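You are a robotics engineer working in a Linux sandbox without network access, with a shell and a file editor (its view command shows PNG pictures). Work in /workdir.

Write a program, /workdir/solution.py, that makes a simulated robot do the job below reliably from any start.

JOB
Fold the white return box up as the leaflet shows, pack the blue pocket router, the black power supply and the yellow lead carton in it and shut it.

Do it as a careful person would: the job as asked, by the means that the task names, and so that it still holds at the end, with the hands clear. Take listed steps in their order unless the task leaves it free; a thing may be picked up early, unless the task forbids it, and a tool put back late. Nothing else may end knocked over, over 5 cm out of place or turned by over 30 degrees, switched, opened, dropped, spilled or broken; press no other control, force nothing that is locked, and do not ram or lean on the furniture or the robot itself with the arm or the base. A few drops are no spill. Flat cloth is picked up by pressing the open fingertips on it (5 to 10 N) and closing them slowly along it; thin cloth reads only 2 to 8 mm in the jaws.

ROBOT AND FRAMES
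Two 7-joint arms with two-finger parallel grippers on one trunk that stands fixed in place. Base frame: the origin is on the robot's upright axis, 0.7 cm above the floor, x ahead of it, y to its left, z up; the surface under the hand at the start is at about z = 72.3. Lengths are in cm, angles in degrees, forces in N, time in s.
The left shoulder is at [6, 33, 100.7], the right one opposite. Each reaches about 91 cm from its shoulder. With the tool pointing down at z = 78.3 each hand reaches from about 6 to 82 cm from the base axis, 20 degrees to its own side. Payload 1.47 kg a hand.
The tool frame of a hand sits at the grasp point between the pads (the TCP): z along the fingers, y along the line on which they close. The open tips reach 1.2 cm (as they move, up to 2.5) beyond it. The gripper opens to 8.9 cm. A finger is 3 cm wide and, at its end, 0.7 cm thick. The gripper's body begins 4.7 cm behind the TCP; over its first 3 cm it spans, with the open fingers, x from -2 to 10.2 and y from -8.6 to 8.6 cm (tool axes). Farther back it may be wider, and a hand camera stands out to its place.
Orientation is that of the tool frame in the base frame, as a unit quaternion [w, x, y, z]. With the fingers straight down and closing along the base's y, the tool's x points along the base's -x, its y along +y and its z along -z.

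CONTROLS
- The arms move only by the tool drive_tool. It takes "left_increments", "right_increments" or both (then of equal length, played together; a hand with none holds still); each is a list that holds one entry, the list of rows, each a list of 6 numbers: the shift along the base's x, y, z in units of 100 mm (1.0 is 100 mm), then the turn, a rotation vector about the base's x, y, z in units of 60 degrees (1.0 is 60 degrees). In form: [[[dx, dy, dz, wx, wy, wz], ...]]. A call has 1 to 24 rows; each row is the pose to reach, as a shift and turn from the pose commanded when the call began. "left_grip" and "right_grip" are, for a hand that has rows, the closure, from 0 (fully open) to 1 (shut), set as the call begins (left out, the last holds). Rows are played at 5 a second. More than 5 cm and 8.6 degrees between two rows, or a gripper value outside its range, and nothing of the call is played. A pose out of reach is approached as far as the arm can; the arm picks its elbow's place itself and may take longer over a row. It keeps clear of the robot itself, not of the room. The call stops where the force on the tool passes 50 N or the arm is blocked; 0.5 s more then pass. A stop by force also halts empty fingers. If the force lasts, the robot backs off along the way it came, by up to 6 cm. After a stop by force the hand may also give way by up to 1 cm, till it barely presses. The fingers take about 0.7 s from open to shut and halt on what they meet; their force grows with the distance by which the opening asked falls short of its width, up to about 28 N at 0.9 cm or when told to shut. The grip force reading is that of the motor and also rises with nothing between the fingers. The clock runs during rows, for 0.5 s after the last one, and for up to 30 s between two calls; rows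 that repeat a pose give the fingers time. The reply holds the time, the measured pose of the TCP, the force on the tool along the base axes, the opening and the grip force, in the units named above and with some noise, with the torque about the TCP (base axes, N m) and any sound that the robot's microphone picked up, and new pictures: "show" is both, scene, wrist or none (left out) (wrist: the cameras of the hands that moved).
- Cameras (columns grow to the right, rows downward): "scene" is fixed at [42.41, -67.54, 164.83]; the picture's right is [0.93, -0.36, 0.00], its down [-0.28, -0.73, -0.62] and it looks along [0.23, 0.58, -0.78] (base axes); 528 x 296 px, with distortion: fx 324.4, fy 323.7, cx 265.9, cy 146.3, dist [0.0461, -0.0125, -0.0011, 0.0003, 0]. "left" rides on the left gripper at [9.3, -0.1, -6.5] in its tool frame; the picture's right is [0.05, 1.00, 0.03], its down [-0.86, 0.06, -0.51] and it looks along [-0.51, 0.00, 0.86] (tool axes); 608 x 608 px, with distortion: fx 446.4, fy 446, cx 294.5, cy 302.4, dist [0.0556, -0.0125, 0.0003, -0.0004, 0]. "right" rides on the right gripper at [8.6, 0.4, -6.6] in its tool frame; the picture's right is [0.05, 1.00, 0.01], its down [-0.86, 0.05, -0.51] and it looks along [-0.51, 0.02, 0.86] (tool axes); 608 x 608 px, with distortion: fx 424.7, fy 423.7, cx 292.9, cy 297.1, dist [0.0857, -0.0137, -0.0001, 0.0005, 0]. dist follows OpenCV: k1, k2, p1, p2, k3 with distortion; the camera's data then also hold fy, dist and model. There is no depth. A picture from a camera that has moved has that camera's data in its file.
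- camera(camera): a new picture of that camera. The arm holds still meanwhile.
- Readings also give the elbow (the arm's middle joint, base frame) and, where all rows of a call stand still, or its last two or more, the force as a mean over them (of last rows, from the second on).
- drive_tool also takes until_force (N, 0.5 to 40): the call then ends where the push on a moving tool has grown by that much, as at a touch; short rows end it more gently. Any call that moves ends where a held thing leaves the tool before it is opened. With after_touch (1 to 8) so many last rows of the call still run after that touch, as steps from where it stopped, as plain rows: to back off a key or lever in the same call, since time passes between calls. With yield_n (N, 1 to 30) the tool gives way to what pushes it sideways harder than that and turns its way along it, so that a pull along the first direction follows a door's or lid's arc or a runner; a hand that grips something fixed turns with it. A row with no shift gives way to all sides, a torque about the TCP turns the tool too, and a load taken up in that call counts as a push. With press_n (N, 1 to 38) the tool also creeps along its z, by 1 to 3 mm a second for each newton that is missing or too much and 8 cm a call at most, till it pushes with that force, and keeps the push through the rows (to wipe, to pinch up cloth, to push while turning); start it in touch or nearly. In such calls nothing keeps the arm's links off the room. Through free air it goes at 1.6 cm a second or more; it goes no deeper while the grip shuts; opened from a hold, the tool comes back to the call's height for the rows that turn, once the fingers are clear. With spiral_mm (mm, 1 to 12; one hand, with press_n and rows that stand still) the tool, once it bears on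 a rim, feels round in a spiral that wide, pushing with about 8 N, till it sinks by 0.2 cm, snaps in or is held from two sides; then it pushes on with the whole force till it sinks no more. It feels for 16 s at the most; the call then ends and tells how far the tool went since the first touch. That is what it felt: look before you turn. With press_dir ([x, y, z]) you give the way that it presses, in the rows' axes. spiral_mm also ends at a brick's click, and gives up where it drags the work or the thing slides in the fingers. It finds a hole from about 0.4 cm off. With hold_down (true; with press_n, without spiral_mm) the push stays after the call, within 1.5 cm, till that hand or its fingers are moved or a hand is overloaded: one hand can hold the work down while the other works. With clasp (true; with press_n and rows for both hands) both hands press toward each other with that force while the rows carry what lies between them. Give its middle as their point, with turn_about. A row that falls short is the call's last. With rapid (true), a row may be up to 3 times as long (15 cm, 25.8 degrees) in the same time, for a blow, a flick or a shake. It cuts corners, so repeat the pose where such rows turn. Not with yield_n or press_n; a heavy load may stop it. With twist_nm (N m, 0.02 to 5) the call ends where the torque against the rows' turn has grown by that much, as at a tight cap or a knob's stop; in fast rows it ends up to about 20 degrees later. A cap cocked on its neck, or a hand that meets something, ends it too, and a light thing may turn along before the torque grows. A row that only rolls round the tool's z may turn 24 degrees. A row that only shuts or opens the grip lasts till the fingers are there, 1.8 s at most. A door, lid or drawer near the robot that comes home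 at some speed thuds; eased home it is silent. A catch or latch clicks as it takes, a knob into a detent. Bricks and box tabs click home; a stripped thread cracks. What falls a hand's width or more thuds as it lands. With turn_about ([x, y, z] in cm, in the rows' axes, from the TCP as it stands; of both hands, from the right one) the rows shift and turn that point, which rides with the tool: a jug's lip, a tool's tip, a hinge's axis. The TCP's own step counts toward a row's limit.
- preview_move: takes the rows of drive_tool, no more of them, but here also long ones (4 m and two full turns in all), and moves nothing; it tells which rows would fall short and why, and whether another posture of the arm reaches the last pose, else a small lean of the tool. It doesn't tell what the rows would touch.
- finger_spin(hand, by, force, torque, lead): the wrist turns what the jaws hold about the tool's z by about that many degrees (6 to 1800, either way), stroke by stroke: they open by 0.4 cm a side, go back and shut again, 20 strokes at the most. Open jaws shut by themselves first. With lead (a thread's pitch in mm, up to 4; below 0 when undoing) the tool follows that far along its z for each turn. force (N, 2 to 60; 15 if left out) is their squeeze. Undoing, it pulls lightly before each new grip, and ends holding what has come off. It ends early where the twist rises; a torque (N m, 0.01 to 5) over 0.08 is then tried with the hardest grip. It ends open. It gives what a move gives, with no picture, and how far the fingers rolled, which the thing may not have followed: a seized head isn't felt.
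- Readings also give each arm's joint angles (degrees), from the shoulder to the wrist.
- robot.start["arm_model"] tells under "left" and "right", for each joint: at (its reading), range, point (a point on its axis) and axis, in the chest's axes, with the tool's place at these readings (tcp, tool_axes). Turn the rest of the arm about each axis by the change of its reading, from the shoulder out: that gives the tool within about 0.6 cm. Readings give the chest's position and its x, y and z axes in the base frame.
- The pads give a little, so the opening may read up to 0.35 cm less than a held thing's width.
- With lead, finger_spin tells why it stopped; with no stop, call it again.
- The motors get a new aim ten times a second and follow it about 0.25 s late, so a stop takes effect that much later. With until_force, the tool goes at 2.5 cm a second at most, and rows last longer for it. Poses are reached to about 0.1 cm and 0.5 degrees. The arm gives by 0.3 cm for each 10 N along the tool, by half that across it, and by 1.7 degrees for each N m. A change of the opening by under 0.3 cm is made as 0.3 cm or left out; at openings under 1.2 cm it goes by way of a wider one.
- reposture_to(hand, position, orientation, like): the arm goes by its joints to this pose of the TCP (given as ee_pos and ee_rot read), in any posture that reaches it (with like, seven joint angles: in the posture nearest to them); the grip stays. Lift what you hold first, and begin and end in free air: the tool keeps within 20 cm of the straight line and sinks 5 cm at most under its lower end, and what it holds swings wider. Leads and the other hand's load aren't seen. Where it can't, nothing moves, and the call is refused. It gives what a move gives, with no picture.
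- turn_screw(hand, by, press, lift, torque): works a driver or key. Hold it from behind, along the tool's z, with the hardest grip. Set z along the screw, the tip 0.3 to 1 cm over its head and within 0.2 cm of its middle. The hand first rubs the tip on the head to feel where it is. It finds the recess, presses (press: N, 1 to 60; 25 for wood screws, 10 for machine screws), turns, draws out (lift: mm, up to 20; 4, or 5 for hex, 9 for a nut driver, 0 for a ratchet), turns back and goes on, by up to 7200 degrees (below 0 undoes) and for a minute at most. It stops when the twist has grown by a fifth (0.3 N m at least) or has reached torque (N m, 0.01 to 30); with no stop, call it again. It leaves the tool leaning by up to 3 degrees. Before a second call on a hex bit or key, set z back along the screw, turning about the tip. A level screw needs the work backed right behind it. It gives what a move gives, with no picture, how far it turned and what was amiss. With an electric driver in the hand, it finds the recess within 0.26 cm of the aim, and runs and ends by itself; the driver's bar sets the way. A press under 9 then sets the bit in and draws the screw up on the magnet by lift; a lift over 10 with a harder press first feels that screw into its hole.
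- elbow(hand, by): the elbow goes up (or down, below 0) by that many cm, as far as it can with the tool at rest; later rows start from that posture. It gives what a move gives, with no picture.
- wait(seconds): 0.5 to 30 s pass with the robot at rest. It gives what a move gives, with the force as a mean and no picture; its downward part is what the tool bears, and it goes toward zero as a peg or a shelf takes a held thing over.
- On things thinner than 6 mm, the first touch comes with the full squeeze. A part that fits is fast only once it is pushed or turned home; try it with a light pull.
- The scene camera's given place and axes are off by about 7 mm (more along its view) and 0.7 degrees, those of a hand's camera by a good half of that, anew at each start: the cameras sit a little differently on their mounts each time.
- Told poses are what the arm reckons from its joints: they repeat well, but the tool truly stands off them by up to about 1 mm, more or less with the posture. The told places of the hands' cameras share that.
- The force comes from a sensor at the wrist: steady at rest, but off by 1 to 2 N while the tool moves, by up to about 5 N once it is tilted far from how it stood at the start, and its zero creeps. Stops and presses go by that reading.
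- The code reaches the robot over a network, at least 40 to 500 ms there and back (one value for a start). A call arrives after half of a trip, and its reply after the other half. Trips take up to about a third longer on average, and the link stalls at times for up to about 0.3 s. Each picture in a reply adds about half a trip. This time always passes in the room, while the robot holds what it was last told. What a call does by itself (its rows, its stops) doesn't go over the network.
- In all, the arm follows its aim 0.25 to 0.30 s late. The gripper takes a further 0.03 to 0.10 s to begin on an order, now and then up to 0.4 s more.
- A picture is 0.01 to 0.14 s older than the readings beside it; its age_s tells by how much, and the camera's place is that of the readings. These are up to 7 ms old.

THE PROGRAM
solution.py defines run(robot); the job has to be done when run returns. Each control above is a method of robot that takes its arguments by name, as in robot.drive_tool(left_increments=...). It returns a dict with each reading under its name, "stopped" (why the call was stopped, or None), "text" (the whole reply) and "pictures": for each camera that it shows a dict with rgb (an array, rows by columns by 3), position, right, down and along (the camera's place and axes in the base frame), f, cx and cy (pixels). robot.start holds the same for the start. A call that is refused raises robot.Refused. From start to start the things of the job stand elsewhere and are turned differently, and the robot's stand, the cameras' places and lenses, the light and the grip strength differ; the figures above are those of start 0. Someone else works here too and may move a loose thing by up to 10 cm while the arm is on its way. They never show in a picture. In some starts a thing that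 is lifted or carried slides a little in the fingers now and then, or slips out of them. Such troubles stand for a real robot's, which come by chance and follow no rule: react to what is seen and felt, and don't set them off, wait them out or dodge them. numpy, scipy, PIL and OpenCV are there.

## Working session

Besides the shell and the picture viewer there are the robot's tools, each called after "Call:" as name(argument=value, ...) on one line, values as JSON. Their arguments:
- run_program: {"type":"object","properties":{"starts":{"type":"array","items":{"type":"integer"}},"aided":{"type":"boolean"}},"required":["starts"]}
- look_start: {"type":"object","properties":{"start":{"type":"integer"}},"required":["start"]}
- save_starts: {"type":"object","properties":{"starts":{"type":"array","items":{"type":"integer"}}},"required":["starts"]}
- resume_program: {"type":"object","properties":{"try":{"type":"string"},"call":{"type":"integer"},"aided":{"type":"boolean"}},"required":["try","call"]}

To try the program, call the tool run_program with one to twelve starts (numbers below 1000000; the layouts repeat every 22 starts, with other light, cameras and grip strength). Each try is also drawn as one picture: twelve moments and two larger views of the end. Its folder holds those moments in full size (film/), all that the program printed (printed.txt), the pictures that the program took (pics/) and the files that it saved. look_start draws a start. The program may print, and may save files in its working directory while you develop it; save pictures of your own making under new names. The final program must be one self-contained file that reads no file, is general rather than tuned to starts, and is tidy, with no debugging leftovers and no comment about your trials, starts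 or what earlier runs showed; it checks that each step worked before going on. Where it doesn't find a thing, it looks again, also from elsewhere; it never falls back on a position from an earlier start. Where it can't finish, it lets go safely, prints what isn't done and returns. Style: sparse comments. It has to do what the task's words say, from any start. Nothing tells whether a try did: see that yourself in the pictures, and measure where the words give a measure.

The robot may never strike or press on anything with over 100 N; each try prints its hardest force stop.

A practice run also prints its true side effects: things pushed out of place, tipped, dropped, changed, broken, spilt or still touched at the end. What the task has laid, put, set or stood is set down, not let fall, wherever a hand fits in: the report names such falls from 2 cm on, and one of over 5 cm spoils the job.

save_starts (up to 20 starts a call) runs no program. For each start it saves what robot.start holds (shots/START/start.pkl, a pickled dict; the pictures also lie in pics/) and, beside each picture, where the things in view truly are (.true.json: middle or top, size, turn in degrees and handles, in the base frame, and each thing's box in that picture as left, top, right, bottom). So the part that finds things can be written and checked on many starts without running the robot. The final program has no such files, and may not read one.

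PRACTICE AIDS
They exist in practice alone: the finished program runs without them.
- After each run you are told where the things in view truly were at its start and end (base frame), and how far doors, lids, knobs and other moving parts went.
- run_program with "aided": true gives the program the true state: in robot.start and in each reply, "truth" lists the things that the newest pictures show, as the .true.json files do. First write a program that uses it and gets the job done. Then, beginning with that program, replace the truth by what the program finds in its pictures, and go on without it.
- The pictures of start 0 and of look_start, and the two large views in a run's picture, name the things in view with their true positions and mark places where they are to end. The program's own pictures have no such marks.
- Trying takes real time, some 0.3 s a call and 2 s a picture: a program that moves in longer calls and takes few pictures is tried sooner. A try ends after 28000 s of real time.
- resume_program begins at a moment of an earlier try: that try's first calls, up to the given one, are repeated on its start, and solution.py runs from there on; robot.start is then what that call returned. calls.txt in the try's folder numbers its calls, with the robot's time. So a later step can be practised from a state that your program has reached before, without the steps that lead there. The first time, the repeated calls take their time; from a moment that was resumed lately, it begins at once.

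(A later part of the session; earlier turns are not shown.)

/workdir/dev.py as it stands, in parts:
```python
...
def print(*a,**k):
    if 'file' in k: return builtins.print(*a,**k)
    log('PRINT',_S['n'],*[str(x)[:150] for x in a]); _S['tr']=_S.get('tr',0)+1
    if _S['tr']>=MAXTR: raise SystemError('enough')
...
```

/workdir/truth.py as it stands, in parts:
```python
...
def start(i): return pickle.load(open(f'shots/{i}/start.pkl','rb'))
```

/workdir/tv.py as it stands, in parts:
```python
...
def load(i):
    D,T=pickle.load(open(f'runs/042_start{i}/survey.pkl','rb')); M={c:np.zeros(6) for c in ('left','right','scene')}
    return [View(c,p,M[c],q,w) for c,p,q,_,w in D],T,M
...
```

View /workdir/v/a.png

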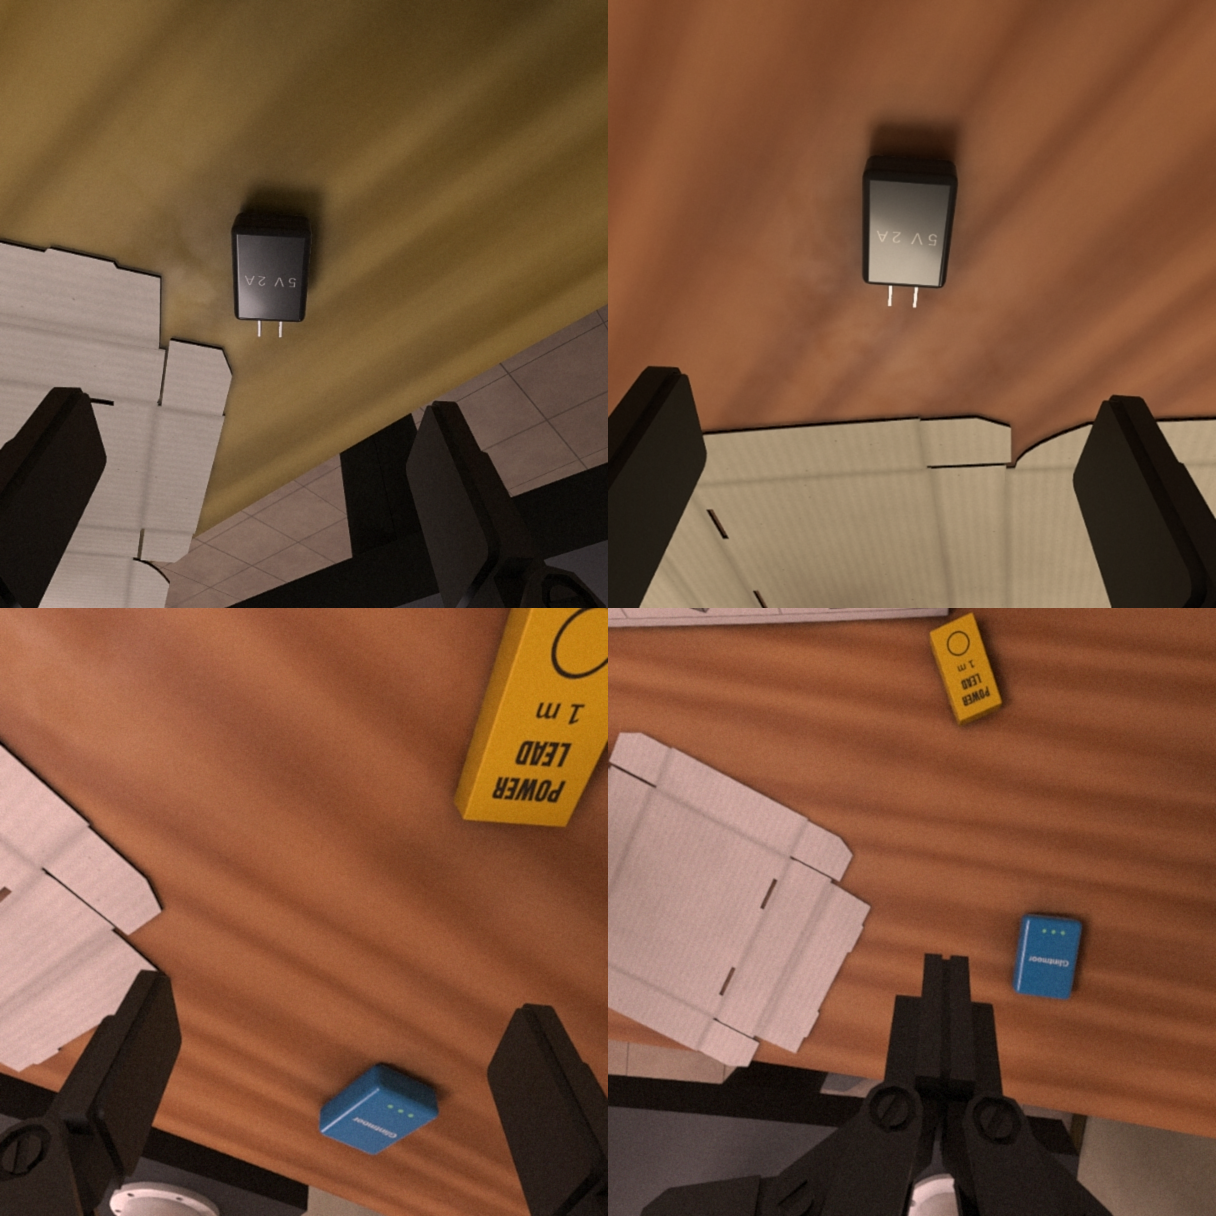

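```bash
cd /workdir && python3 - <<'E'
import json,glob,numpy as np
N={}
for f in glob.glob('shots/*/pics/000_scene.true.json'):
    for t in json.load(open(f))['things']:
        if 'return box' not in t['name']: N.setdefault(t['name'],[]).append(t.get('size'))
for k,v in N.items(): print(k,len(v),np.min(v,0),np.max(v,0))
E
grep -n "97\|stopped" runs/051_start11/log.txt | cut -c1-250 | head; n=$(grep -n "stopped" runs/051_start11/calls.log | sed -n 2p | cut -d: -f1); grep -A14 -m1 "squeeze" runs/051_start11/calls.log | cut -c1-200; ls runs/052*; cat runs/052*/log.txt | cut -c1-400 | head -20
```

```text
blue pocket router 30 [5.2 7.6 2. ] [6.  8.9 2.4]
black power supply 30 [3.7 6.7 2.1] [4.3 7.8 2.5]
yellow lead carton 30 [4.2 8.3 2. ] [4.9 9.7 2.4]
9:  ! 58 put:1309 F[ 13.7  -36.71   1.96][0.4 0.3 0.4] g-1.00 w5.73 0.1 {'stopped': 'stopped in row 4 (right hand): the force on the tool passed its limit at 97 N (the readings are from'}
26:197 fold_ear t380 q0.83 (41.0,-8.8,84.9) err[ 0.09 -0.06  0.04]0.02 side+ 84/84 fear+ 81/82
35 squeeze:1263 B[-21.36  27.38   0.56][ 0.  -0.1  0.1] g0.48 w4.61 0.2 
36 squeeze:1263 B[-21.36  27.38   0.56][ 0.  -0.   0.1] g0.52 w4.2 0.0 
37 squeeze:1263 B[-21.36  27.38   0.56][0.  0.  0.1] g0.56 w3.88 0.2 
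38 squeeze:1263 B[-21.36  27.38   0.56][ 0.  -0.1  0.2] g0.60 w3.84 5.8 
39 squeeze:1263 B[-21.36  27.38   0.56][ 0.  -0.1  0.2] g0.64 w3.84 19.5 
40 carry:1302 B[-21.68  36.82   3.84][ 0.3  0.2 -0.4] g-1.00 w3.84 19.2 
41 put:1309 B[-21.63  36.85   1.88][ 0.2 -0.1 -0.5] g-1.00 w3.84 20.1 
42 set_down:1293 B[-21.63  36.86   1.37][-0.  -0.2 -0.5] g-1.00 w3.84 19.4 
43 set_down:1293 B[-21.61  36.89   0.53][ 0.4 -0.1  0.5] g-1.00 w3.84 19.1 {'stopped': 'stopped in row 9 (left hand): the force on the tool changed by as much as was asked; the commanded p'}
44 set_down:1295 B[-21.61  36.88   0.53][ 0.1 -0.1  0.1] g0.46 w4.84 0.0 
45 rise:677 B[-21.62  36.83  11.02][-0.1 -0.2  0. ] g-1.00 w4.84 0.0 
46 put:1314 B[-21.65  36.83  10.99][ 0.1 -0.2  0. ] g0.00 w8.83 0.1 
48 travel:1223 B[-8.99 34.04 25.63][ 0.3 -0.1  0. ] g-1.00 w8.83 0.1 
49 travel:1225 F[ 10.73 -29.43  10.55][ 0.3  0.1 -0.2] g0.00 w8.88 0.0 
51 pick:1280 F[ 10.6  -29.62   3.41][ 0.4 -0.  -0.2] g0.10 w7.99 0.0 
calls.txt
film
film.png
pics
printed.txt
solution.pycat: 'runs/052*/log.txt': No such file or directory
```

```bash
cd /workdir && sed -n '/^51 pick/,/^62 /p' runs/051_start11/calls.log | cut -c1-150; echo; sed -n '/^5[0-9] pick/,/^66 /p' runs/053_start11/calls.log | cut -c1-150 | head -20; cat runs/052*/printed.txt | cut -c1-700 | head -20; cat runs/052*/solution.py | tail -12
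```

```text
51 pick:1280 F[ 10.6  -29.62   3.41][ 0.4 -0.  -0.2] g0.10 w7.99 0.0 
52 pick:1281 F[ 10.61 -29.67   0.2 ][ 0.2  0.1 -0. ] g-1.00 w7.99 0.1 
53 squeeze:1263 F[ 10.63 -29.66   0.21][ 0.3  0.1 -0.1] g0.29 w6.29 0.0 
54 squeeze:1263 F[ 10.63 -29.66   0.21][ 0.3  0.  -0.1] g0.33 w6.01 0.1 
55 squeeze:1263 F[ 10.63 -29.66   0.22][ 0.2  0.1 -0. ] g0.37 w5.68 2.2 
56 squeeze:1263 F[ 10.64 -29.66   0.23][0.2 0.1 0.4] g0.41 w5.68 18.6 
57 carry:1302 F[ 13.47 -36.7    3.5 ][ 0.3 -0.3 -0.7] g-1.00 w5.68 18.7 
58 put:1309 F[ 13.7  -36.71   1.96][0.4 0.3 0.4] g-1.00 w5.73 0.1 {'stopped': 'stopped in row 4 (right hand): the force on the tool passed its limit a
59 carry:1302 F[ 10.47 -29.75   3.51][0.1 0.1 0.1] g-1.00 w5.24 0.1 
60 let_go:1383 F[ 10.44 -29.69  10.51][-0.1 -0.2 -0.2] g-1.00 w5.24 0.0 
61 rise:677 F[ 10.4  -29.72  17.96][ 0.3  0.  -0. ] g-1.00 w5.24 0.0 
62 look:715 F[ -0.07 -11.99  16.95][ 0.2  0.1 -0.2] g1.00 w0.0 16.1 B[-0.09 27.02 16.95][ 0.1 -0.2  0. ] g1.00 w0.0 13.2 

51 pick:1292 F[ 10.64 -29.73   3.46][ 0.3  0.  -0.2] g0.10 w8.08 0.1 
52 pick:1293 F[ 10.69 -29.79   0.27][ 0.2  0.2 -0.2] g-1.00 w8.08 0.1 
53 squeeze:1275 F[ 10.71 -29.79   0.27][ 0.2  0.1 -0.2] g0.29 w6.4 0.1 
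54 squeeze:1275 F[ 10.71 -29.79   0.28][ 0.1  0.  -0.2] g0.33 w6.01 0.1 
55 squeeze:1275 F[ 10.71 -29.78   0.28][ 0.1  0.2 -0.2] g0.36 w5.68 0.3 
56 squeeze:1275 F[ 10.72 -29.78   0.29][0.1 0.1 0.2] g0.40 w5.68 18.9 
57 carry:1314 F[ 13.57 -36.82   3.57][ 0.2 -0.4 -0.7] g-1.00 w5.68 18.9 
58 put:1321 F[ 13.47 -36.85   1.57][ 0.1  0.  -0.6] g-1.00 w5.68 19.2 
59 set_down:1305 F[ 13.52 -36.85   1.11][ 0.1 -0.1 -0.8] g-1.00 w5.68 18.8 
60 set_down:1305 F[ 13.57 -36.83   0.29][ 0.1  0.  -0.6] g-1.00 w5.68 19.0 {'stopped': 'stopped in row 9 (right hand): the force on the tool changed b
61 set_down:1307 F[ 13.57 -36.83   0.29][ 0.1 -0.1 -0.2] g0.25 w6.68 0.1 
62 rise:679 F[ 13.55 -36.85  11.06][ 0.1 -0.1 -0.2] g-1.00 w6.68 0.0 
63 put:1326 F[ 13.53 -36.83  11.04][ 0.1 -0.1 -0.3] g0.00 w8.88 0.0 
65 travel:1237 F[ 25.02 -15.71  10.56][ 0.1  0.3 -0.3] g0.00 w8.88 0.1 
67 pick:1292 F[ 24.77 -15.92   3.7 ][-0.3  0.1  0. ] g0.26 w6.59 0.1 
68 pick:1293 F[ 24.81 -15.91   0.49][ 0.3 -0.1  0.1] g-1.00 w6.59 0.0 
69 squeeze:1275 F[ 24.8  -15.91   0.49][ 0.2 -0.1 -0. ] g0.45 w4.89 0.2 
70 squeeze:1275 F[ 24.8  -15.91   0.49][ 0.2 -0.1 -0. ] g0.49 w4.61 0.0 
71 squeeze:1275 F[ 24.8  -15.91   0.49][ 0.2 -0.1 -0.1] g0.52 w4.2 0.0 
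72 squeeze:1275 F[ 24.8  -15.91   0.49][ 0.2 -0.1 -0.1] g0.56 w3.88 0.1 
t: 104.3
left_ee_pos: [45.99, 33.9, 101.95]
left_ee_rot: [-0.002, 0.908, 0.419, 0.003]
left_contact_force: [0.6, 0.7, -0.4]
left_wrist_torque: [-0.11, 0.07, -0.01]
left_gripper_width: 8.83
left_gripper_force: 0.0
left_joint angles: [23.5, -16.6, -21.9, 124.1, -6.8, 71.2, 54.2]
left_elbow: [3.41, 36.31, 130.21]
right_ee_pos: [38.78, -40.04, 78.28]
right_ee_rot: [0.0, 1.0, -0.018, 0.004]
right_contact_force: [0.3, 0.1, 0.5]
right_wrist_torque: [0.01, 0.0, -0.02]
right_gripper_width: 5.73
right_gripper_force: 0.0
right_joint angles: [32.8, -4.3, -46.3, 156.8, -7.0, 25.9, -5.1]
right_elbow: [9.21, -35.38, 130.2]
right joints allow a turn about the tool's z of: [180.0, -210.0]
chest position: [0.02, -0.01, 100.69]
chest axes: [[1.0, 0.0, -0.0002], [0.0, 1.0, -0.0002], [0.0002, 0.0002, 1.0]]
def run(robot):
    r=robot.drive_tool(right_increments=[[[0,0,-.05*k,0,0,0] for k in range(1,5)]],until_force=3,show='wrist')
    print(r['text'][:1500]); print([t for t in r.get('truth',[]) if 'router' in t['name']])
    r=robot.wait(seconds=1); print(r['right_gripper_width'],r['right_gripper_force'],r['right_ee_pos'])
    print([t for t in robot.camera(camera='right').get('truth',[]) if 'router' in t['name']])
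```

```bash
cd /workdir && cat runs/052*/printed.txt | cut -c1-700 | sed -n '21,40p'; python3 -c "
import pickle;s=pickle.load(open('shots/11/start.pkl','rb'));print(s['arm_model']['right']['range'])"; ls runs/052*/pics runs/052*/film; sed -n '/^62 /,/^70 /p' runs/051_start11/calls.log | cut -c1-150
```

```text
stops so far: 1, the hardest at 97 N
stopped in row 4 (right hand): the force on the tool passed its limit at 97 N (the readings are from after the stop); the commanded pose is now the measured one
[{'name': 'blue pocket router', 'centre': [38.8, -40.0, 75.0], 'size': [5.7, 8.3, 2.3], 'yaw': 88.0, 'tilt': 0, 'foot_top_z': [73.9, 76.2]}]
5.32 1.9 [38.81, -40.0, 78.4]
[{'name': 'blue pocket router', 'centre': [38.9, -40.0, 75.0], 'size': [5.7, 8.3, 2.3], 'yaw': 88.0, 'tilt': 0, 'foot_top_z': [73.9, 76.2]}]
[[-175.0, 175.0], [-116.0, 118.0], [-175.0, 175.0], [-3.0, 181.0], [-175.0, 175.0], [-95.0, 178.0], [-175.0, 175.0]]
runs/052_start11/film:
00_0s.png
01_11s.png
02_17s.png
03_31s.png
04_42s.png
05_48s.png
06_63s.png
07_69s.png
08_79s.png
09_92s.png
10_97s.png
11_106s.png

runs/052_start11/pics:
076_right.json
076_right.png
078_right.json
078_right.png
62 look:715 F[ -0.07 -11.99  16.95][ 0.2  0.1 -0.2] g1.00 w0.0 16.1 B[-0.09 27.02 16.95][ 0.1 -0.2  0. ] g1.00 w0.0 13.2 
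64 carry_out t114 q0.88 (40.7,-0.9,66.6) err[-0.01 -0.02  0.04]0.00
65 travel:1223 B[-9.02 34.05 25.57][-0.1 -0.1  0.2] 
66 travel:1225 F[ 10.52 -29.66  10.49][ 0.3  0.  -0.1] g0.00 w8.88 0.0 
68 rise:677 F[ 10.47 -29.69  17.97][ 0.2  0.2 -0. ] g-1.00 w8.88 0.0 
69 overview:1174 F[ 14.32 -23.31  32.8 ][-0.2  0.2 -0.3] g1.00 w0.0 16.7 B[-7.87 28.08 32.78][0.1 0.1 0.2] g1.00 w0.0 12.8 
72 overview:1174 F[ 13.25 -41.18  32.74][-0.2 -0.4 -0.3] g1.00 w0.0 16.2 B[-21.57  39.63  32.78][-0.2  0.3  0.1] g1.00 w0.0 13.1 
  74 blue  True [ 38.8 -39.9] 180 [8.42 5.76] err[-0.1  0.1] 2
75 travel:1223 B[-8.99 34.1  25.52][0.4 0.2 0.3] 
76 travel:1225 F[ 13.58 -36.61  10.56][ 0.4  0.3 -0.2] g0.00 w8.88 0.1 
78 pick:1280 F[ 13.48 -36.71   3.42][ 0.3  0.1 -0.2] g0.10 w7.99 0.0 
79 pick:1281 F[ 13.47 -36.71   0.24][0.1 0.2 0.1] g-1.00 w7.99 0.2 
80 squeeze:1263 F[ 13.47 -36.73   0.25][-0.   0.1  0.2] g0.29 w6.29 0.0 
81 squeeze:1263 F[ 13.47 -36.73   0.25][-0.   0.1  0.2] g0.33 w6.01 0.0 
82 squeeze:1263 F[ 13.48 -36.73   0.26][0.1 0.  0.6] g0.37 w5.75 2.5 
83 squeeze:1263 F[ 13.48 -36.73   0.28][-0.1  0.   0.9] g0.41 w5.73 18.7 
84 carry:1302 F[ 13.33 -36.81   3.52][ 0.1  0.  -0.6] g-1.00 w5.73 18.1 
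85 put:1309 F[ 13.36 -36.81   1.51][-0.   0.1 -0.6] g-1.00 w5.73 18.4 
86 set_down:1293 F[ 13.42 -36.8    1.08][ 0.1  0.2 -0.6] g-1.00 w5.73 17.9 
87 set_down:1293 F[ 13.38 -36.81   0.29][0.2 0.2 0.1] g-1.00 w5.68 18.3 {'stopped': 'stopped in row 9 (right hand): the force on the tool changed by a
88 set_down:1295 F[ 13.32 -36.78   0.29][0.1 0.2 0.1] g0.25 w6.72 0.0 
89 rise:677 F[ 13.37 -36.82  11.02][ 0.2 -0.1  0.1] g-1.00 w6.72 0.0 
90 put:1314 F[ 13.36 -36.81  10.99][0.  0.1 0.2] g0.00 w8.88 0.1 
92 travel:1225 F[ 24.99 -15.74  10.51][ 0.3  0.6 -0. ] g0.00 w8.88 0.1 
94 pick:1280 F[ 24.69 -15.97   3.66][0.3 0.2 0.1] g0.25 w6.68 0.0 
95 pick:1281 F[ 24.71 -15.92   0.44][0.2 0.3 0.1] g-1.00 w6.68 0.1 
96 squeeze:1263 F[ 24.7  -15.92   0.43][0.1 0.2 0.1] g0.44 w5.0 0.1 
97 squeeze:1263 F[ 24.7  -15.92   0.43][0.1 0.2 0.2] g0.48 w4.68 0.0 
98 squeeze:1263 F[ 24.7  -15.92   0.43][0.1 0.2 0.2] g0.51 w4.28 0.0 
99 squeeze:1263 F[ 24.7  -15.92   0.44][0.1 0.2 0.2] g0.55 w4.12 4.6 
100 squeeze:1263 F[ 24.7  -15.93   0.44][0.1 0.2 0.4] g0.59 w4.07 12.5 
101 carry:1302 F[ 32.27 -23.77   3.74][ 0.3  0.1 -0.2] g-1.00 w4.07 12.9 
102 put:1309 F[ 32.27 -23.74   1.77][-0.   0.1  0.2] g-1.00 w4.07 11.8 
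103 set_down:1293 F[ 32.31 -23.72   1.3 ][-0.   0.1  0.2] g-1.00 w4.07 12.4 
104 set_down:1293 F[ 32.29 -23.74   0.47][0.2 0.1 0.6] g-1.00 w4.07 12.8 {'stopped': 'stopped in row 9 (right hand): the force on the tool changed by 
105 set_down:1295 F[ 32.3  -23.74   0.47][0.1 0.1 0.3] g0.43 w5.0 0.1 
106 rise:677 F[ 32.24 -23.77  11.  ][ 0.   0.3 -0. ] g-1.00 w5.0 0.1 
107 put:1314 F[ 32.23 -23.75  11.  ][-0.   0.2  0.1] g0.00 w8.88 0.0 
109 look:715 F[ -0.03 -11.96  16.99][-0.3  0.   0. ] g1.00 w0.0 16.5 B[ 0.   27.   17.06][ 0.1 -0.1  0.3] g1.00 w0.0 13.2 
111 lay_out t191 q0.90 (40.8,-0.9,66.6) err[-0.   -0.02  0.04]0.01
112 drag:819 F[ -0.63 -13.64   1.44][ 0.  0. -0.] B[ 0.59 27.63  1.38][-0.1 -0.1  0.2] 
113 drag:820 F[ -0.72 -13.75   0.35][-3.4 -3.4 15.9] B[ 0.44 27.61  0.4 ][-1.9 -0.2  9.1] 
114 drag:821 F[  7.48 -20.17   0.4 ][-4.4  2.2 11.5] B[-5.78 18.65  0.41][ 1.9  4.1 10.4] 
115 drag:823 F[  7.51 -20.15   2.46][-0.  -0.1  0.3] B[-5.83 18.63  2.39][-0.1 -0.1  0.2] 
116 rise:677 B[ 0.13 27.65 11.03][ 0.  -0.1  0.3] 
117 rise:677 F[ -0.09 -13.46  11.  ][ 0.   0.1 -0.1] 
118 look:715 F[ -0.02 -11.99  16.97][-0.1 -0.1  0.5] g1.00 w0.0 16.3 B[-0.03 27.02 17.06][-0.5  0.2  0.6] g1.00 w0.0 12.8 
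120 lay_out t206 q0.89 (40.9,-7.8,81.6) err[ 0.01 -0.03  0.04]0.01
121 drag:819 F[ -0.21 -13.52   1.37][ 0.2 -0.1  0.2] B[ 0.16 27.62  1.44][-0.1  0.1  0.6] 
122 drag:820 F[ -0.37 -13.54   0.37][-5.2 -0.8 14.4] B[ 0.02 27.54  0.39][-2.8  0.3 11. ] 
123 drag:821 F[  0.85 -14.6    0.37][-4.2  2.7 11.2] B[-2.03 26.29  0.4 ][3.1 2.1 8.2] 
124 drag:823 F[  0.85 -14.55   2.39][0.2 0.3 0.4] B[-2.02 26.34  2.43][-0.2  0.1  0.2] 
125 rise:677 B[ 0.01 27.63 11.03][-0.1 -0.1  0.2] 
126 rise:677 F[ -0.05 -13.4   10.99][ 0.   0.1 -0. ] 
127 look:715 F[  0.02 -11.93  16.98][ 0.  -0.1  0.4] g1.00 w0.0 16.3 B[-0.01 27.03 17.05][-0.2 -0.2  0.8] g1.00 w0.0 13.3 
129 lay_out t219 q0.89 (40.9,-8.8,85.0) err[ 0.03 -0.05  0.04]0.00
130 look:715 F[  0.04 -11.96  16.96][ 0.1 -0.   0. ] g1.00 w0.0 16.4 B[-0.02 26.96 17.01][ 0.  -0.   0.1] g1.00 w0.0 12.6 
132 lay_out t221 q0.90 (40.9,-8.8,85.0) err[ 0.04 -0.05  0.04]0.00
133 hold:686 B[-3.02  1.65  9.58][0.  0.  0.3] 
134 hold:687 B[-3.05  1.62  1.81][-0.1 -0.   0.5] 
135 hold:689 B[-3.05  1.62  1.83][-0.2  0.   0.4] 
136 hold:692 B[-2.98  1.61  0.87][-1.1  0.4 35. ] 
137 look:715 F[ -0.01 -11.96  16.98][ 0.2 -0.  -0. ] g1.00 w0.0 15.8 
139 hold t234 q0.86 (40.9,-8.8,85.0) err[ 0.06 -0.06  0.04]0.03
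140 catch_edge:831 F[16.11  0.02  1.  ][ 0.4  0.2 -0.6] B[-3.    1.62  0.87][-1.3  0.4 35.3] 
141 catch_edge:834 F[16.16  0.06  0.  ][-1.5 -1.1  4.2] B[-3.    1.62  0.87][-1.1  0.3 35.1] 
142 catch_edge:842 F[15.4   0.04 -0.01][6.5 0.3 4.1] 
143 catch_edge:846 F[15.38  0.04 -0.01][7.2 0.8 8.3] B[-3.    1.63  0.87][-4.1 -0.5 34.7] 
144 prise:853 F[13.86  0.01  3.22][16.3  0.2 10.3] B[-3.    1.63  0.87][-12.1  -0.7  33.8] 
145 prise:855 F[16.34  0.05  2.13][-0.5 -0.5  0.6] B[-3.    1.63  0.87][-1.   0.3 35.2] 
146 fold:875 F[16.97  0.04  0.16][-0.2 -0.   0.7] B[-3.    1.63  0.87][-1.1  0.4 35.4] 
147 fold:876 F[10.5   0.06  4.08][ 2.8 -0.2  1.1] B[-3.    1.63  0.87][-2.7 -1.3 34. ] 
148 fold:879 F[7.48 0.08 2.49][ 6.  -0.9 12.8] B[-3.    1.63  0.87][-2.4 -1.  33.9] 
149 fold:880 
150 fold:881 F[11.43 -0.03  8.8 ][-0.4 -0.3  0.3] B[-3.02  1.64  0.87][ 1.2 -0.6 32.8] 
151 release:700 B[-3.03  1.67  0.94][0.  0.5 1. ] 
152 rise:677 B[-3.01  1.73  9.  ][-0.2 -0.3  0.1] 
153 rise:677 B[-3.05  1.73 11.05][-0.   0.1  0.2] 
154 rise:677 F[11.59  0.04 11.04][-0.1  0.1  0.4] 
155 look:715 F[ -0.01 -11.98  17.  ][-0.4 -0.4  0.6] g1.00 w0.0 16.4 B[-0.04 27.03 17.03][-0.1  0.5 -0.1] g1.00 w0.0 12.9 
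157 fold_sides t286 q0.89 (40.9,-8.8,85.0) err[ 0.05 -0.07  0.04]0.01 side+ 88/88 fear+ -12/-13 bear+ -13
158 hold:686 B[3.01 1.62 9.64][-0.2 -0.1 -0. ] 
159 hold:687 B[3.01 1.63 1.87][-0.   0.1 -0.1] 
160 hold:689 B[3.   1.63 1.88][-0.1  0.1 -0. ] 
161 hold:692 B[2.99 1.63 0.89][-0.2 -1.2 33.1] 
162 look:715 F[ -0.01 -11.95  17.02][ 0.  -0.   0.5] g1.00 w0.0 16.6 
164 hold t299 q0.86 (40.9,-8.8,85.0) err[ 0.05 -0.08  0.04]0.02 bear+ -13/-13
165 catch_edge:831 F[-16.17   0.     0.99][0.3 0.1 0.2] B[2.99 1.64 0.89][-0.1 -1.2 33.2] 
166 catch_edge:834 F[-16.13   0.08   0.  ][-1.5 -1.6  6.4] B[2.99 1.64 0.89][-0.  -1.2 33.1] 
167 catch_edge:842 F[-15.45   0.     0.  ][-8.  -1.2  5.4] 
168 catch_edge:846 F[-15.45  -0.    -0.01][-7.9 -2.8 10.9] B[2.99 1.65 0.88][ 4.5 -0.6 32.4] 
169 prise:853 F[-13.94  -0.     3.27][-13.7  -1.1   7.2] B[2.99 1.64 0.88][10.2 -0.4 26.8] 
170 prise:855 F[-16.56   0.04   2.1 ][-0.1 -0.2  0.2] B[3.   1.65 0.88][ 0.1 -0.3 32.9] 
171 fold:875 F[-17.     0.04   0.15][-0.3  0.1  0.4] B[3.   1.65 0.89][ 0.1 -0.2 33.4] 
172 fold:876 F[-10.73   0.     4.18][-3.4  0.4 -0.9] B[3.   1.66 0.89][ 2.7 -0.6 33.4] 
173 fold:879 F[-7.37  0.03  2.39][-9.4 -2.2 15.1] B[3.   1.66 0.89][ 2.9 -0.7 33.1] 
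174 fold:880 
175 fold:881 F[-11.62  -0.02   8.78][-0.4  0.   0.2] B[3.02 1.66 0.89][-0.1 -0.1 33.8] 
176 release:700 B[2.98 1.68 0.95][-0.2  0.3  1.4] 
177 rise:677 B[2.99 1.72 9.04][ 0.2 -0.3 -0.1] 
178 rise:677 B[ 2.97  1.71 11.05][ 0.2 -0.2 -0. ] 
179 rise:677 F[-11.49  -0.04  11.01][-0.6  0.2  0.2] 
180 look:715 F[  0.01 -11.97  17.01][-0.6 -0.2  0.3] g1.00 w0.0 16.2 B[ 0.   27.02 17.04][ 0.1  0.2 -0.1] g1.00 w0.0 12.9 
182 fold_sides t350 q0.85 (40.9,-8.8,85.0) side- 88/89 fear- -18/-19 bear- -19
183 hold:686 B[0.01 4.16 9.61][ 0.1  0.  -0. ] 
184 hold:687 B[-0.02  4.17  1.81][ 0.2 -0.1 -0.3] 
185 hold:689 B[-0.03  4.17  1.83][ 0.1 -0.1 -0.1] 
186 hold:692 B[-0.   4.1  0.9][-1.   0.2 26.8] 
187 look:715 F[ -0.02 -11.99  17.01][-0.6  0.   0.4] g1.00 w0.0 16.3 
189 hold t363 q0.84 (40.9,-8.8,85.0) err[ 0.04 -0.05  0.04]0.02 bear- -19/-19
190 fold_ear:910 F[ 13.98 -11.7    5.51][-0.5 -0.   0.3] B[-0.01  4.1   0.9 ][-0.9 -0.3 26.5] 
191 fold_ear:911 F[ 14.01 -11.74   0.9 ][-0.6 -0.2  0.3] B[-0.01  4.1   0.9 ][-0.6 -0.5 25.8] 
192 fold_ear:912 F[ 6.99 -4.58  0.83][-0.9 -0.4  0.3] B[0.01 4.1  0.9 ][-0.9 -0.1 26.7] 
193 fold_ear:913 F[  7.22 -10.8    9.02][-0.6  0.3  0.5] B[0.   4.11 0.9 ][-1.   0.5 27.3] 
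194 rise:677 F[  7.18 -10.87  11.  ][-0.6  0.2  0.5] 
195 look:715 F[ -0.01 -11.94  17.01][-1.  -0.3  0.4] g1.00 w0.0 16.2 
197 fold_ear t380 q0.83 (41.0,-8.8,84.9) err[ 0.09 -0.06  0.04]0.02 side+ 84/84 fear+ 81/82
198 fold_ear:910 F[-14.12 -11.76   5.49][-0.6 -0.5  0.8] B[-0.03  4.11  0.9 ][-0.8  0.  27. ] 
199 fold_ear:911 F[-14.05 -11.67   0.84][-0.4 -0.1  0.3] B[-0.03  4.11  0.9 ][-0.9 -0.2 26.4] 
200 fold_ear:912 F[-7.12 -4.62  0.91][-0.1 -0.2  0.5] B[-0.03  4.11  0.9 ][-0.8 -0.  26.6] 
201 fold_ear:913 F[ -7.26 -10.83   8.97][-0.6 -0.   0.3] B[-0.03  4.11  0.9 ][-0.7 -0.2 26.5] 
202 rise:677 F[ -7.24 -10.9   11.  ][-0.6 -0.   0.2] 
203 look:715 F[ -0.02 -11.96  16.99][-0.6 -0.4  0.6] g1.00 w0.0 16.5 
205 fold_ear t398 q0.78 (40.9,-8.8,84.9) err[ 0.07 -0.08  0.04]0.02 side- 86/86 fear- 81/83
206 release:700 B[-0.06  4.2   0.95][-0.2  0.2  0.6] 
207 rise:677 B[-0.03  4.21  9.06][-0.1 -0.1 -0.3] 
208 rise:677 B[-0.05  4.19 10.98][ 0.  -0.2 -0.1] 
209 look:715 F[ -0.   -11.93  16.97][-0.8 -0.2  0.4] g1.00 w0.0 16.6 B[-0.03 27.05 17.02][-0.3  0.4 -0.2] g1.00 w0.0 12.7 
211 fold_ears t406 q0.83 (40.9,-8.7,85.0)
212 hold:686 F[-0.03 -3.55  9.55][-0.9 -0.4  0.4] 
213 hold:687 F[-0.02 -3.62  1.8 ][-1.  -0.2  0.4] 
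214 hold:689 F[-0.03 -3.64  1.79][-0.9 -0.3  0.5] 
215 hold:692 F[ 0.01 -3.6   0.86][-1.6 -0.9 28.5] 
216 look:715 B[-0.03 26.98 17.08][ 0.  -0.1 -0.3] g1.00 w0.0 13.0 
218 hold t417 q0.97 (40.9,-8.7,84.9) err[0.02 0.01 0.04]-0.02
219 fold_ear:910 F[ 0.02 -3.63  0.86][-1.5 -0.4 28.3] B[13.99 11.83  5.51][ 0.1  0.2 -0.5] 
220 fold_ear:911 F[ 0.02 -3.63  0.86][-1.5 -0.8 28.6] B[14.02 11.9   0.99][ 0.  -0.1 -0.1] 
221 fold_ear:912 F[ 0.02 -3.63  0.86][-1.4 -0.8 28.6] B[6.99 4.84 0.94][-0.6  0.1 -0. ] 
222 fold_ear:913 F[ 0.03 -3.63  0.86][-1.3 -1.  28.6] B[ 7.12 11.06  8.99][-0.1 -0.2 -0.4] 
223 rise:677 B[ 7.15 11.06 11.07][ 0.  -0.2 -0.4] 
224 look:715 B[-0.01 13.   17.06][-0.4  0.1  0.1] g1.00 w0.0 12.8 
226 fold_ear t435 q0.94 (40.9,-8.7,84.9) err[ 0.03 -0.03  0.04]-0.04 bear+ 83/81
227 fold_ear:910 F[ 0.04 -3.6   0.86][-1.5 -0.8 29.1] B[-7.42 12.41 12.84][ 0.1 -0.1 -0.2] 
228 fold_ear:910 F[ 0.04 -3.6   0.86][-1.2 -0.9 28.2] B[-14.16  11.97   5.52][-0.2 -0.  -0.3] 
229 fold_ear:911 F[ 0.04 -3.6   0.86][-0.5 -0.2 27.6] B[-14.12  11.85   0.94][-0.1 -0.1 -0.2] 
230 fold_ear:912 F[ 0.04 -3.6   0.86][-1.4 -0.9 29. ] B[-9.72 12.21  0.95][-1.1 -0.1 -0.1] 
231 fold_ear:912 F[ 0.05 -3.6   0.86][-1.1 -0.7 28.6] B[-9.24 12.11  0.95][-0.5  1.1 -0.1] 
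232 fold_ear:912 F[ 0.05 -3.6   0.86][-1.1 -0.7 28.5] B[-7.04  4.79  0.94][ 0.5  0.1 -0.1] 
233 fold_ear:913 F[ 0.05 -3.6   0.86][-1.  -0.7 28.4] B[-7.23 11.08  9.05][-0.3 -0.  -0.1] 
234 rise:677 B[-7.27 11.04 11.06][ 0.1 -0.1 -0.1] 
235 look:715 B[-0.09 13.02 17.02][0.  0.1 0.1] g1.00 w0.0 12.8 
237 fold_ear t470 q0.90 (40.9,-8.7,84.9) err[ 0.04 -0.01  0.04]-0.01 bear- 84/83
238 release:700 F[ 0.02 -3.59  0.93][-0.1  0.1  0.3] 
239 rise:677 F[-0.04 -3.65  9.02][ 0.1 -0.1 -0.3] 
240 rise:677 F[ 0.02 -3.65 11.  ][ 0.2  0.1 -0.2] 
241 look:715 F[  0.   -11.92  17.01][ 0.2 -0.3  0.1] g1.00 w0.0 16.8 B[-0.01 27.07 17.07][ 0.   0.6 -0.3] g1.00 w0.0 13.2 
243 fold_ears t478 q0.81 (40.9,-8.7,84.9)
244 hold:686 B[0.01 5.12 9.68][-0.   0.2  0.1] 
245 hold:687 B[-0.04  5.14  1.86][0.1 0.2 0.4] 
246 hold:689 B[-0.05  5.15  1.88][0.  0.2 0.1] 
247 hold:692 B[-0.03  5.18  0.87][-0.8  0.2 31.1] 
248 look:715 F[ -0.07 -11.93  17.02][0.3 0.1 0.1] g1.00 w0.0 16.2 
250 hold t490 q0.81 (40.9,-8.8,84.9) err[ 0.07 -0.07  0.04]0.02
251 catch_edge:831 F[ -0.04 -20.33   1.05][ 0.9  0.1 -0.3] B[-0.04  5.23  0.87][-0.7  0.1 31.1] 
252 catch_edge:834 F[ -0.02 -20.33  -0.02][-1.8 -0.5  5.1] B[-0.03  5.23  0.87][-0.6  0.  30.8] 
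253 catch_edge:842 F[ -0.04 -19.45  -0.01][-1.1 -2.2  3.6] 
254 catch_edge:842 F[ -0.04 -19.44  -0.01][-0.9 -7.6  4.4] 
255 catch_edge:846 F[ -0.03 -19.43  -0.01][-0.7 -7.7  8.2] B[-0.03  5.24  0.85][-0.9  4.3 30.8] 
256 prise:853 F[ -0.02 -16.71   4.45][ 0.7 -7.9  8.1] B[-0.02  5.25  0.84][-1.3  8.4 30.8] 
257 prise:855 F[ -0.06 -19.62   3.57][-0.4  0.2  0.4] B[-0.02  5.25  0.87][-0.7  0.2 31.3] 
258 release:700 B[-0.02  5.25  0.91][-0.2  0.   1. ] 
259 rise:677 B[-0.03  5.22  9.04][ 0.   0.1 -0.3] 
260 rise:677 B[ 0.    5.22 11.04][-0.1  0.   0. ] 
261 rise:677 F[  0.   -19.68  10.98][-0.6  0.4  0.2] 
262 look:715 F[ -0.03 -11.9   17.04][-0.5  0.2  0.6] g1.00 w0.0 16.4 B[-0.02 27.03 17.09][-0.3  0.4 -0.2] g1.00 w0.0 13.4 
264 fold_front t516 q0.81 (40.9,-8.7,84.9) top 24/7 inner 0/20
265 hold:686 B[0.01 5.15 9.65][0.  0.3 0.2] 
266 hold:687 B[0.02 5.18 1.89][-0.2  0.  -0.2] 
267 hold:689 B[-0.02  5.2   1.88][-0.   0.1 -0.1] 
268 hold:692 B[0.03 5.12 0.89][-0.7  0.4 31. ] 
269 look:715 F[ -0.05 -12.    17.05][-0.5  0.   0.4] g1.00 w0.0 16.3 
271 hold t528 q0.74 (40.9,-8.8,84.9) err[ 0.05 -0.1   0.04]0.01
272 raise_front:938 F[ -0.06 -20.1    0.91][-0.4 -0.1  0.5] B[0.02 5.23 0.89][-0.8 -0.1 31. ] 
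273 raise_front:940 F[ -0.13 -13.62   7.29][-0.4 -2.6  0.2] B[0.02 5.24 0.89][-0.   0.9 29.4] 
274 raise_front:942 F[-0.05 -7.04  8.07][ 0.4 -0.9  2.7] B[0.02 5.24 0.89][-0.1 -0.4 29. ] 
275 raise_front:943 F[ 0.03 -7.76  5.43][-0.4  1.5 13.5] B[0.02 5.24 0.89][-0.  -0.1 29.1] 
277 fold_front:994 F[-0.   -7.58  5.23][-1.8  0.5 25.8] B[0.02 5.24 0.89][ 0.4 -0.5 28.5] 
279 tuck_inner_wall:950 F[-0.04 -3.81  1.26][0.2 2.7 3.9] B[0.01 5.25 0.9 ][ 0.3 -3.4 29.4] 
280  [-0.04 -3.81  1.26][0. 3. 4.] [0.01 5.25 0.9 ][ 0. -3. 29.] top 97 inner 54 side+ 90 fear+ 90 side- 90 fear- 90
281 tuck_inner_wall:955 F[-0.05 -3.84  0.38][-0.5  3.1  2. ] B[0.01 5.25 0.9 ][ 0.2 -3.2 29.7] 
282 tuck_inner_wall:958 F[-0.09 -4.13  0.41][ 0.2 13.  -3.9] B[0.02 5.26 0.92][ -0.5 -12.9  30.3] 
283  [-0.09 -4.13  0.41][ 0. 13. -4.] [0.02 5.26 0.92][ -0. -13.  30.] inner 63
284 tuck_inner_wall:958 F[-0.08 -4.19  0.46][-0.7 16.6 -4.2] B[0.02 5.26 0.92][  0.2 -13.9  29.8] 
285  [-0.08 -4.19  0.46][-1. 17. -4.] [0.02 5.26 0.92][  0. -14.  30.] top 94 inner 66
286 tuck_inner_wall:958 F[-0.09 -4.48  0.56][-0.7 14.4 -3.9] B[0.02 5.27 0.93][  0.1 -13.7  30. ] 
287  [-0.09 -4.48  0.56][-1. 14. -4.] [0.02 5.27 0.93][  0. -14.  30.] top 86 inner 78
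288 tuck_inner_wall:958 F[-0.08 -4.73  0.61][-1.1 13.9 -3.7] B[0.02 5.27 0.93][  0.1 -13.6  30. ] 
289  [-0.08 -4.73  0.61][-1. 14. -4.] [0.02 5.27 0.93][  0. -14.  30.] top 80 inner 86
290 tuck_inner_wall:958 F[-0.09 -5.    0.7 ][-0.6 14.  -3.6] B[0.02 5.28 0.92][  0.1 -13.6  30.1] 
291  [-0.09 -5.    0.7 ][-1. 14. -4.] [0.02 5.28 0.92][  0. -14.  30.] top 75 inner 95
292 tuck_inner_wall:958 F[-0.09 -5.24  0.77][-1.  13.8 -3.8] B[0.02 5.28 0.92][  0.  -13.5  30.2] 
293  [-0.09 -5.24  0.77][-1. 14. -4.] [0.02 5.28 0.92][  0. -13.  30.] top 72 inner 102
294 tuck_inner_wall:958 F[-0.1  -5.61  0.94][-0.7 12.2 -3.6] B[0.02 5.33 0.9 ][ -0.7 -11.9  30.6] 
295  [-0.1  -5.61  0.94][-1. 12. -4.] [0.02 5.33 0.9 ][ -1. -12.  31.] front 90 top 70 inner 108
296 tuck_inner_wall:961 F[-0.01 -5.3   0.99][-0.4  0.3  0.3] B[0.02 5.33 0.87][-0.7  0.2 31.1] 
297 fold_front:997 F[ 0.01 -0.93  9.06][-0.1  0.2  0. ] B[0.03 5.33 0.87][ 0.3  1.1 29.8] 
298 click_tabs:967 F[-0.05 -7.74  5.79][-0.4 -0.2  0.4] B[0.03 5.33 0.88][ 0.2  0.9 29.9] 
300 click_tabs:970 F[-0.2  -7.83  5.15][-4.1 -3.  27.2] B[0.03 5.33 0.88][ 0.9  0.6 28.7] 
301 click_tabs:972 F[-0.04 -7.75  6.08][-0.4  0.3  0.5] B[0.03 5.33 0.88][ 0.   1.4 29.7] 
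302 click_tabs:967 F[ 5.63 -7.73  5.81][0.1 0.3 0. ] B[0.03 5.33 0.88][ 0.3  0.7 29.1] 
304 click_tabs:970 F[ 5.35 -7.83  5.15][-6.4 -2.3 28.2] B[0.03 5.33 0.88][ 1.1  0.5 28.5] 
305 click_tabs:972 F[ 5.56 -7.78  6.01][-0.1 -0.1  0. ] B[0.03 5.33 0.88][ 0.5  0.7 29.2] 
306 click_tabs:967 F[-5.67 -7.73  5.82][ 0.1 -0.1 -0.1] B[0.03 5.33 0.88][ 0.3  0.7 29.7] 
308 click_tabs:970 F[-5.79 -7.82  5.14][-4.5 -3.5 27.9] B[0.03 5.33 0.88][ 0.9  0.5 28.8] 
309 click_tabs:972 F[-5.59 -7.7   6.01][0.1 0.1 0. ] B[0.03 5.33 0.88][ 0.2  0.9 29.7] 
310 release:700 B[-0.01  5.25  1.  ][0.3 0.2 0.1] 
311 rise:677 B[0.02 5.29 9.07][ 0.3 -0.   0.2] 
312 rise:677 B[ 0.01  5.27 11.08][ 0.3 -0.1  0.1] 
313 rise:677 F[-5.64 -7.7  11.09][0.1 0.1 0.2] 
314 look:715 F[  0.02 -11.96  17.01][-0.2 -0.1 -0. ] g1.00 w0.0 16.0 B[-0.   27.02 17.11][-0.   0.4  0.1] g1.00 w0.0 12.9 
316 fold_front t599 q0.72 (40.9,-8.7,85.0) front 92/90 top 90/70 inner 90/107 side+ 90/90 fear+ 87/90 bear+ 86 side- 89/90 fear- 88/90
317 hold:686 B[0.03 5.06 9.69][0.2 0.1 0.5] 
318 hold:687 B[0.05 5.07 1.89][ 0.2 -0.   0.3] 
319 hold:689 B[0.03 5.08 1.89][ 0.2 -0.   0.2] 
320 hold:692 B[0.   5.05 0.88][-0.  -1.4 28.5] 
321 look:715 F[ -0.05 -11.94  17.03][-0.3  0.1 -0.2] g1.00 w0.0 15.7 
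323 hold t612 q0.59 (41.0,-8.7,85.0) err[0.1  0.02 0.04]0.06 fear+ 83/90 bear+ 84/81
324 click_tabs:967 F[-0.01 -7.78  5.8 ][-0.2  0.1 -0.1] B[-0.03  5.06  0.88][ 0.  -1.4 28.6] 
326 click_tabs:970 F[-0.15 -7.87  5.15][-3.4 -3.3 27. ] B[-0.03  5.07  0.88][ 0.6 -1.6 27.8] 
327 click_tabs:972 F[ 0.02 -7.71  6.05][ 0.1  0.  -0.2] B[-0.03  5.07  0.88][ 0.3 -1.4 28. ] 
328 click_tabs:967 F[ 5.54 -7.77  5.88][ 0.1 -0.1  0. ] B[-0.03  5.07  0.88][-0.1 -1.2 28.8] 
330 click_tabs:970 F[ 5.38 -7.83  5.15][-5.2 -2.9 27.3] B[-0.03  5.07  0.88][ 0.8 -1.6 27.7] 
331 click_tabs:972 F[ 5.57 -7.74  6.05][-0.2 -0.1 -0.1] B[-0.03  5.07  0.88][-0.2 -1.1 29. ] 
332 click_tabs:967 F[-5.65 -7.73  5.82][-0.2  0.1  0. ] B[-0.03  5.07  0.88][-0.1 -1.3 28.6] 
334 click_tabs:970 F[-5.75 -7.81  5.14][-4.5 -3.1 27.7] B[-0.03  5.07  0.88][ 0.6 -1.5 27.9] 
335 click_tabs:972 F[-5.63 -7.72  6.  ][0.4 0.  0. ] B[-0.04  5.07  0.88][-0.3 -1.5 29. ] 
336 release:700 B[-0.01  5.22  1.01][-0.1  0.2  0.1] 
337 rise:677 B[-0.    5.13  9.09][-0.1 -0.  -0.3] 
338 rise:677 B[-0.03  5.16 11.01][-0.  -0.1 -0.1] 
339 rise:677 F[-5.62 -7.78 11.02][-0.   0.2 -0.1] 
340 look:715 F[  0.01 -11.92  17.01][ 0.  -0.2  0. ] g1.00 w0.0 16.3 B[ 0.02 26.98 17.06][-0.1  0.6 -0.1] g1.00 w0.0 12.7 
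342 fold_front t643 q0.74 (41.0,-8.7,85.0) fear+ 88/90
343 hold:686 B[0.08 5.11 9.7 ][-0.2 -0.1  0.1] 
344 hold:687 B[0.06 5.07 1.91][-0.   0.2 -0.1] 
345 hold:689 B[0.04 5.09 1.91][-0.1  0.1 -0. ] 
346 hold:692 B[0.04 5.11 0.89][-0.2 -0.5 28.8] 
347 look:715 F[ -0.03 -11.97  17.03][ 0.2  0.  -0.2] g1.00 w0.0 16.3 
349 hold t656 q0.63 (40.9,-8.7,84.9) err[ 0.06 -0.09  0.04]0.01 fear+ 84/90
350 click_tabs:967 F[-0.03 -7.74  5.82][-0.3 -0.1  0. ] B[0.06 5.17 0.89][-0.1 -0.5 28.8] 
352 click_tabs:970 F[-0.13 -7.85  5.14][-3.5 -3.1 27.1] B[0.07 5.17 0.89][ 0.4 -0.9 28.1] 
353 click_tabs:972 F[ 0.01 -7.73  6.06][ 0.6 -0.  -0.1] B[0.06 5.17 0.89][ 0.2 -0.9 28.4] 
354 click_tabs:967 F[ 5.57 -7.73  5.83][ 0.4 -0.1  0. ] B[0.06 5.17 0.89][-0.2 -0.6 28.8] 
356 click_tabs:970 F[ 5.36 -7.81  5.14][-6.  -1.8 28. ] B[0.07 5.17 0.89][ 0.5 -0.9 27.9] 
357 click_tabs:972 F[ 5.6  -7.76  6.03][-0.   0.2 -0.1] B[0.06 5.17 0.89][-0.  -0.7 28.4] 
358 click_tabs:967 F[-5.63 -7.76  5.83][-0.   0.1 -0.2] B[0.06 5.17 0.89][-0.3 -0.5 29. ] 
360 click_tabs:970 F[-5.77 -7.83  5.15][-4.3 -3.3 27.6] B[0.07 5.17 0.89][ 0.4 -0.7 28.2] 
361 click_tabs:972 F[-5.64 -7.77  6.06][-0.2  0.2  0.2] B[0.06 5.17 0.89][-0.  -0.6 28.9] 
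362 release:700 B[0.06 5.2  0.99][-0.2 -0.1 -0. ] 
363 rise:677 B[0.02 5.19 9.05][-0.3 -0.1 -0.3] 
364 rise:677 B[ 0.05  5.23 11.08][ 0.2 -0.3 -0.1] 
365 rise:677 F[-5.61 -7.74 10.99][ 0.2  0.2 -0.3] 
366 look:715 F[  0.03 -11.91  17.01][ 0.  0. -0.] g1.00 w0.0 15.8 B[-0.02 26.97 17.05][-0.2  0.6 -0.1] g1.00 w0.0 13.1 
368 fold_front t686 q0.73 (41.0,-8.6,85.0) fear+ 90/90
369 hold:686 B[0.07 5.14 9.7 ][-0.2  0.   0.2] 
370 hold:687 B[0.03 5.09 1.98][ 0.  -0.1 -0. ] 
371 hold:689 B[0.   5.11 1.98][-0.1 -0.  -0.1] 
372 hold:692 B[-0.    5.15  0.86][-0.6 -0.2 29.1] 
373 look:715 F[ -0.04 -11.99  17.02][ 0.3  0.1 -0.1] g1.00 w0.0 15.8 
375 hold t700 q0.63 (41.0,-8.7,85.0) err[ 0.07 -0.03  0.04]0.04
376 click_tabs:967 F[ 0.   -7.78  5.81][0.1 0.  0.2] B[-0.    5.17  0.86][-0.3 -0.5 29.2] 
378 click_tabs:970 F[-0.23 -7.84  5.12][-5.3 -2.9 27.4] B[-0.01  5.18  0.86][ 0.4 -0.7 28.2] 
379 click_tabs:972 F[-0.07 -7.74  6.07][-0.1 -0.3 -0.5] B[-0.    5.18  0.85][ 0.1 -0.8 28.8] 
380 click_tabs:967 F[ 5.57 -7.77  5.8 ][ 0.1 -0.2 -0.3] B[-0.    5.18  0.86][-0.4 -0.5 29. ] 
382 click_tabs:970 F[ 5.43 -7.61  4.97][-3.3  1.5 23. ] B[-0.    5.18  0.86][ 0.3 -0.8 28.4] 
383 click_tabs:972 F[ 5.55 -7.78  6.05][-0.1  0.1 -0.2] B[-0.    5.18  0.86][-0.2 -0.7 28.6] 
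384 click_tabs:967 F[-5.64 -7.78  5.83][-0.2  0.2  0.1] B[-0.    5.18  0.86][-0.4 -0.5 29.4] 
386 click_tabs:970 F[-5.74 -7.64  5.02][-1.8  1.5 22.6] B[-0.    5.18  0.86][ 0.2 -0.8 28.5] 
387 click_tabs:972 F[-5.64 -7.72  6.07][ 0.   0.  -0.1] B[-0.    5.18  0.86][-0.  -0.7 28.6] 
388 release:700 B[0.03 5.22 1.  ][-0.1 -0.1 -0.2] 
389 rise:677 B[0.01 5.17 9.08][-0.1 -0.  -0.2] 
390 rise:677 B[-0.    5.17 11.04][ 0.  -0.1 -0.2] 
391 rise:677 F[-5.61 -7.79 11.07][ 0.2  0.2 -0.5] 
392 look:715 F[  0.06 -11.95  17.06][ 0.1 -0.1 -0.1] g1.00 w0.0 16.4 B[ 0.01 26.99 17.07][-0.1  0.4  0. ] g1.00 w0.0 13.2 
394 fold_front t730 q0.87 (41.0,-8.7,85.0) front 51/52 top 46/50 inner 75/64 fear+ 89/86 fear- 88/87
```

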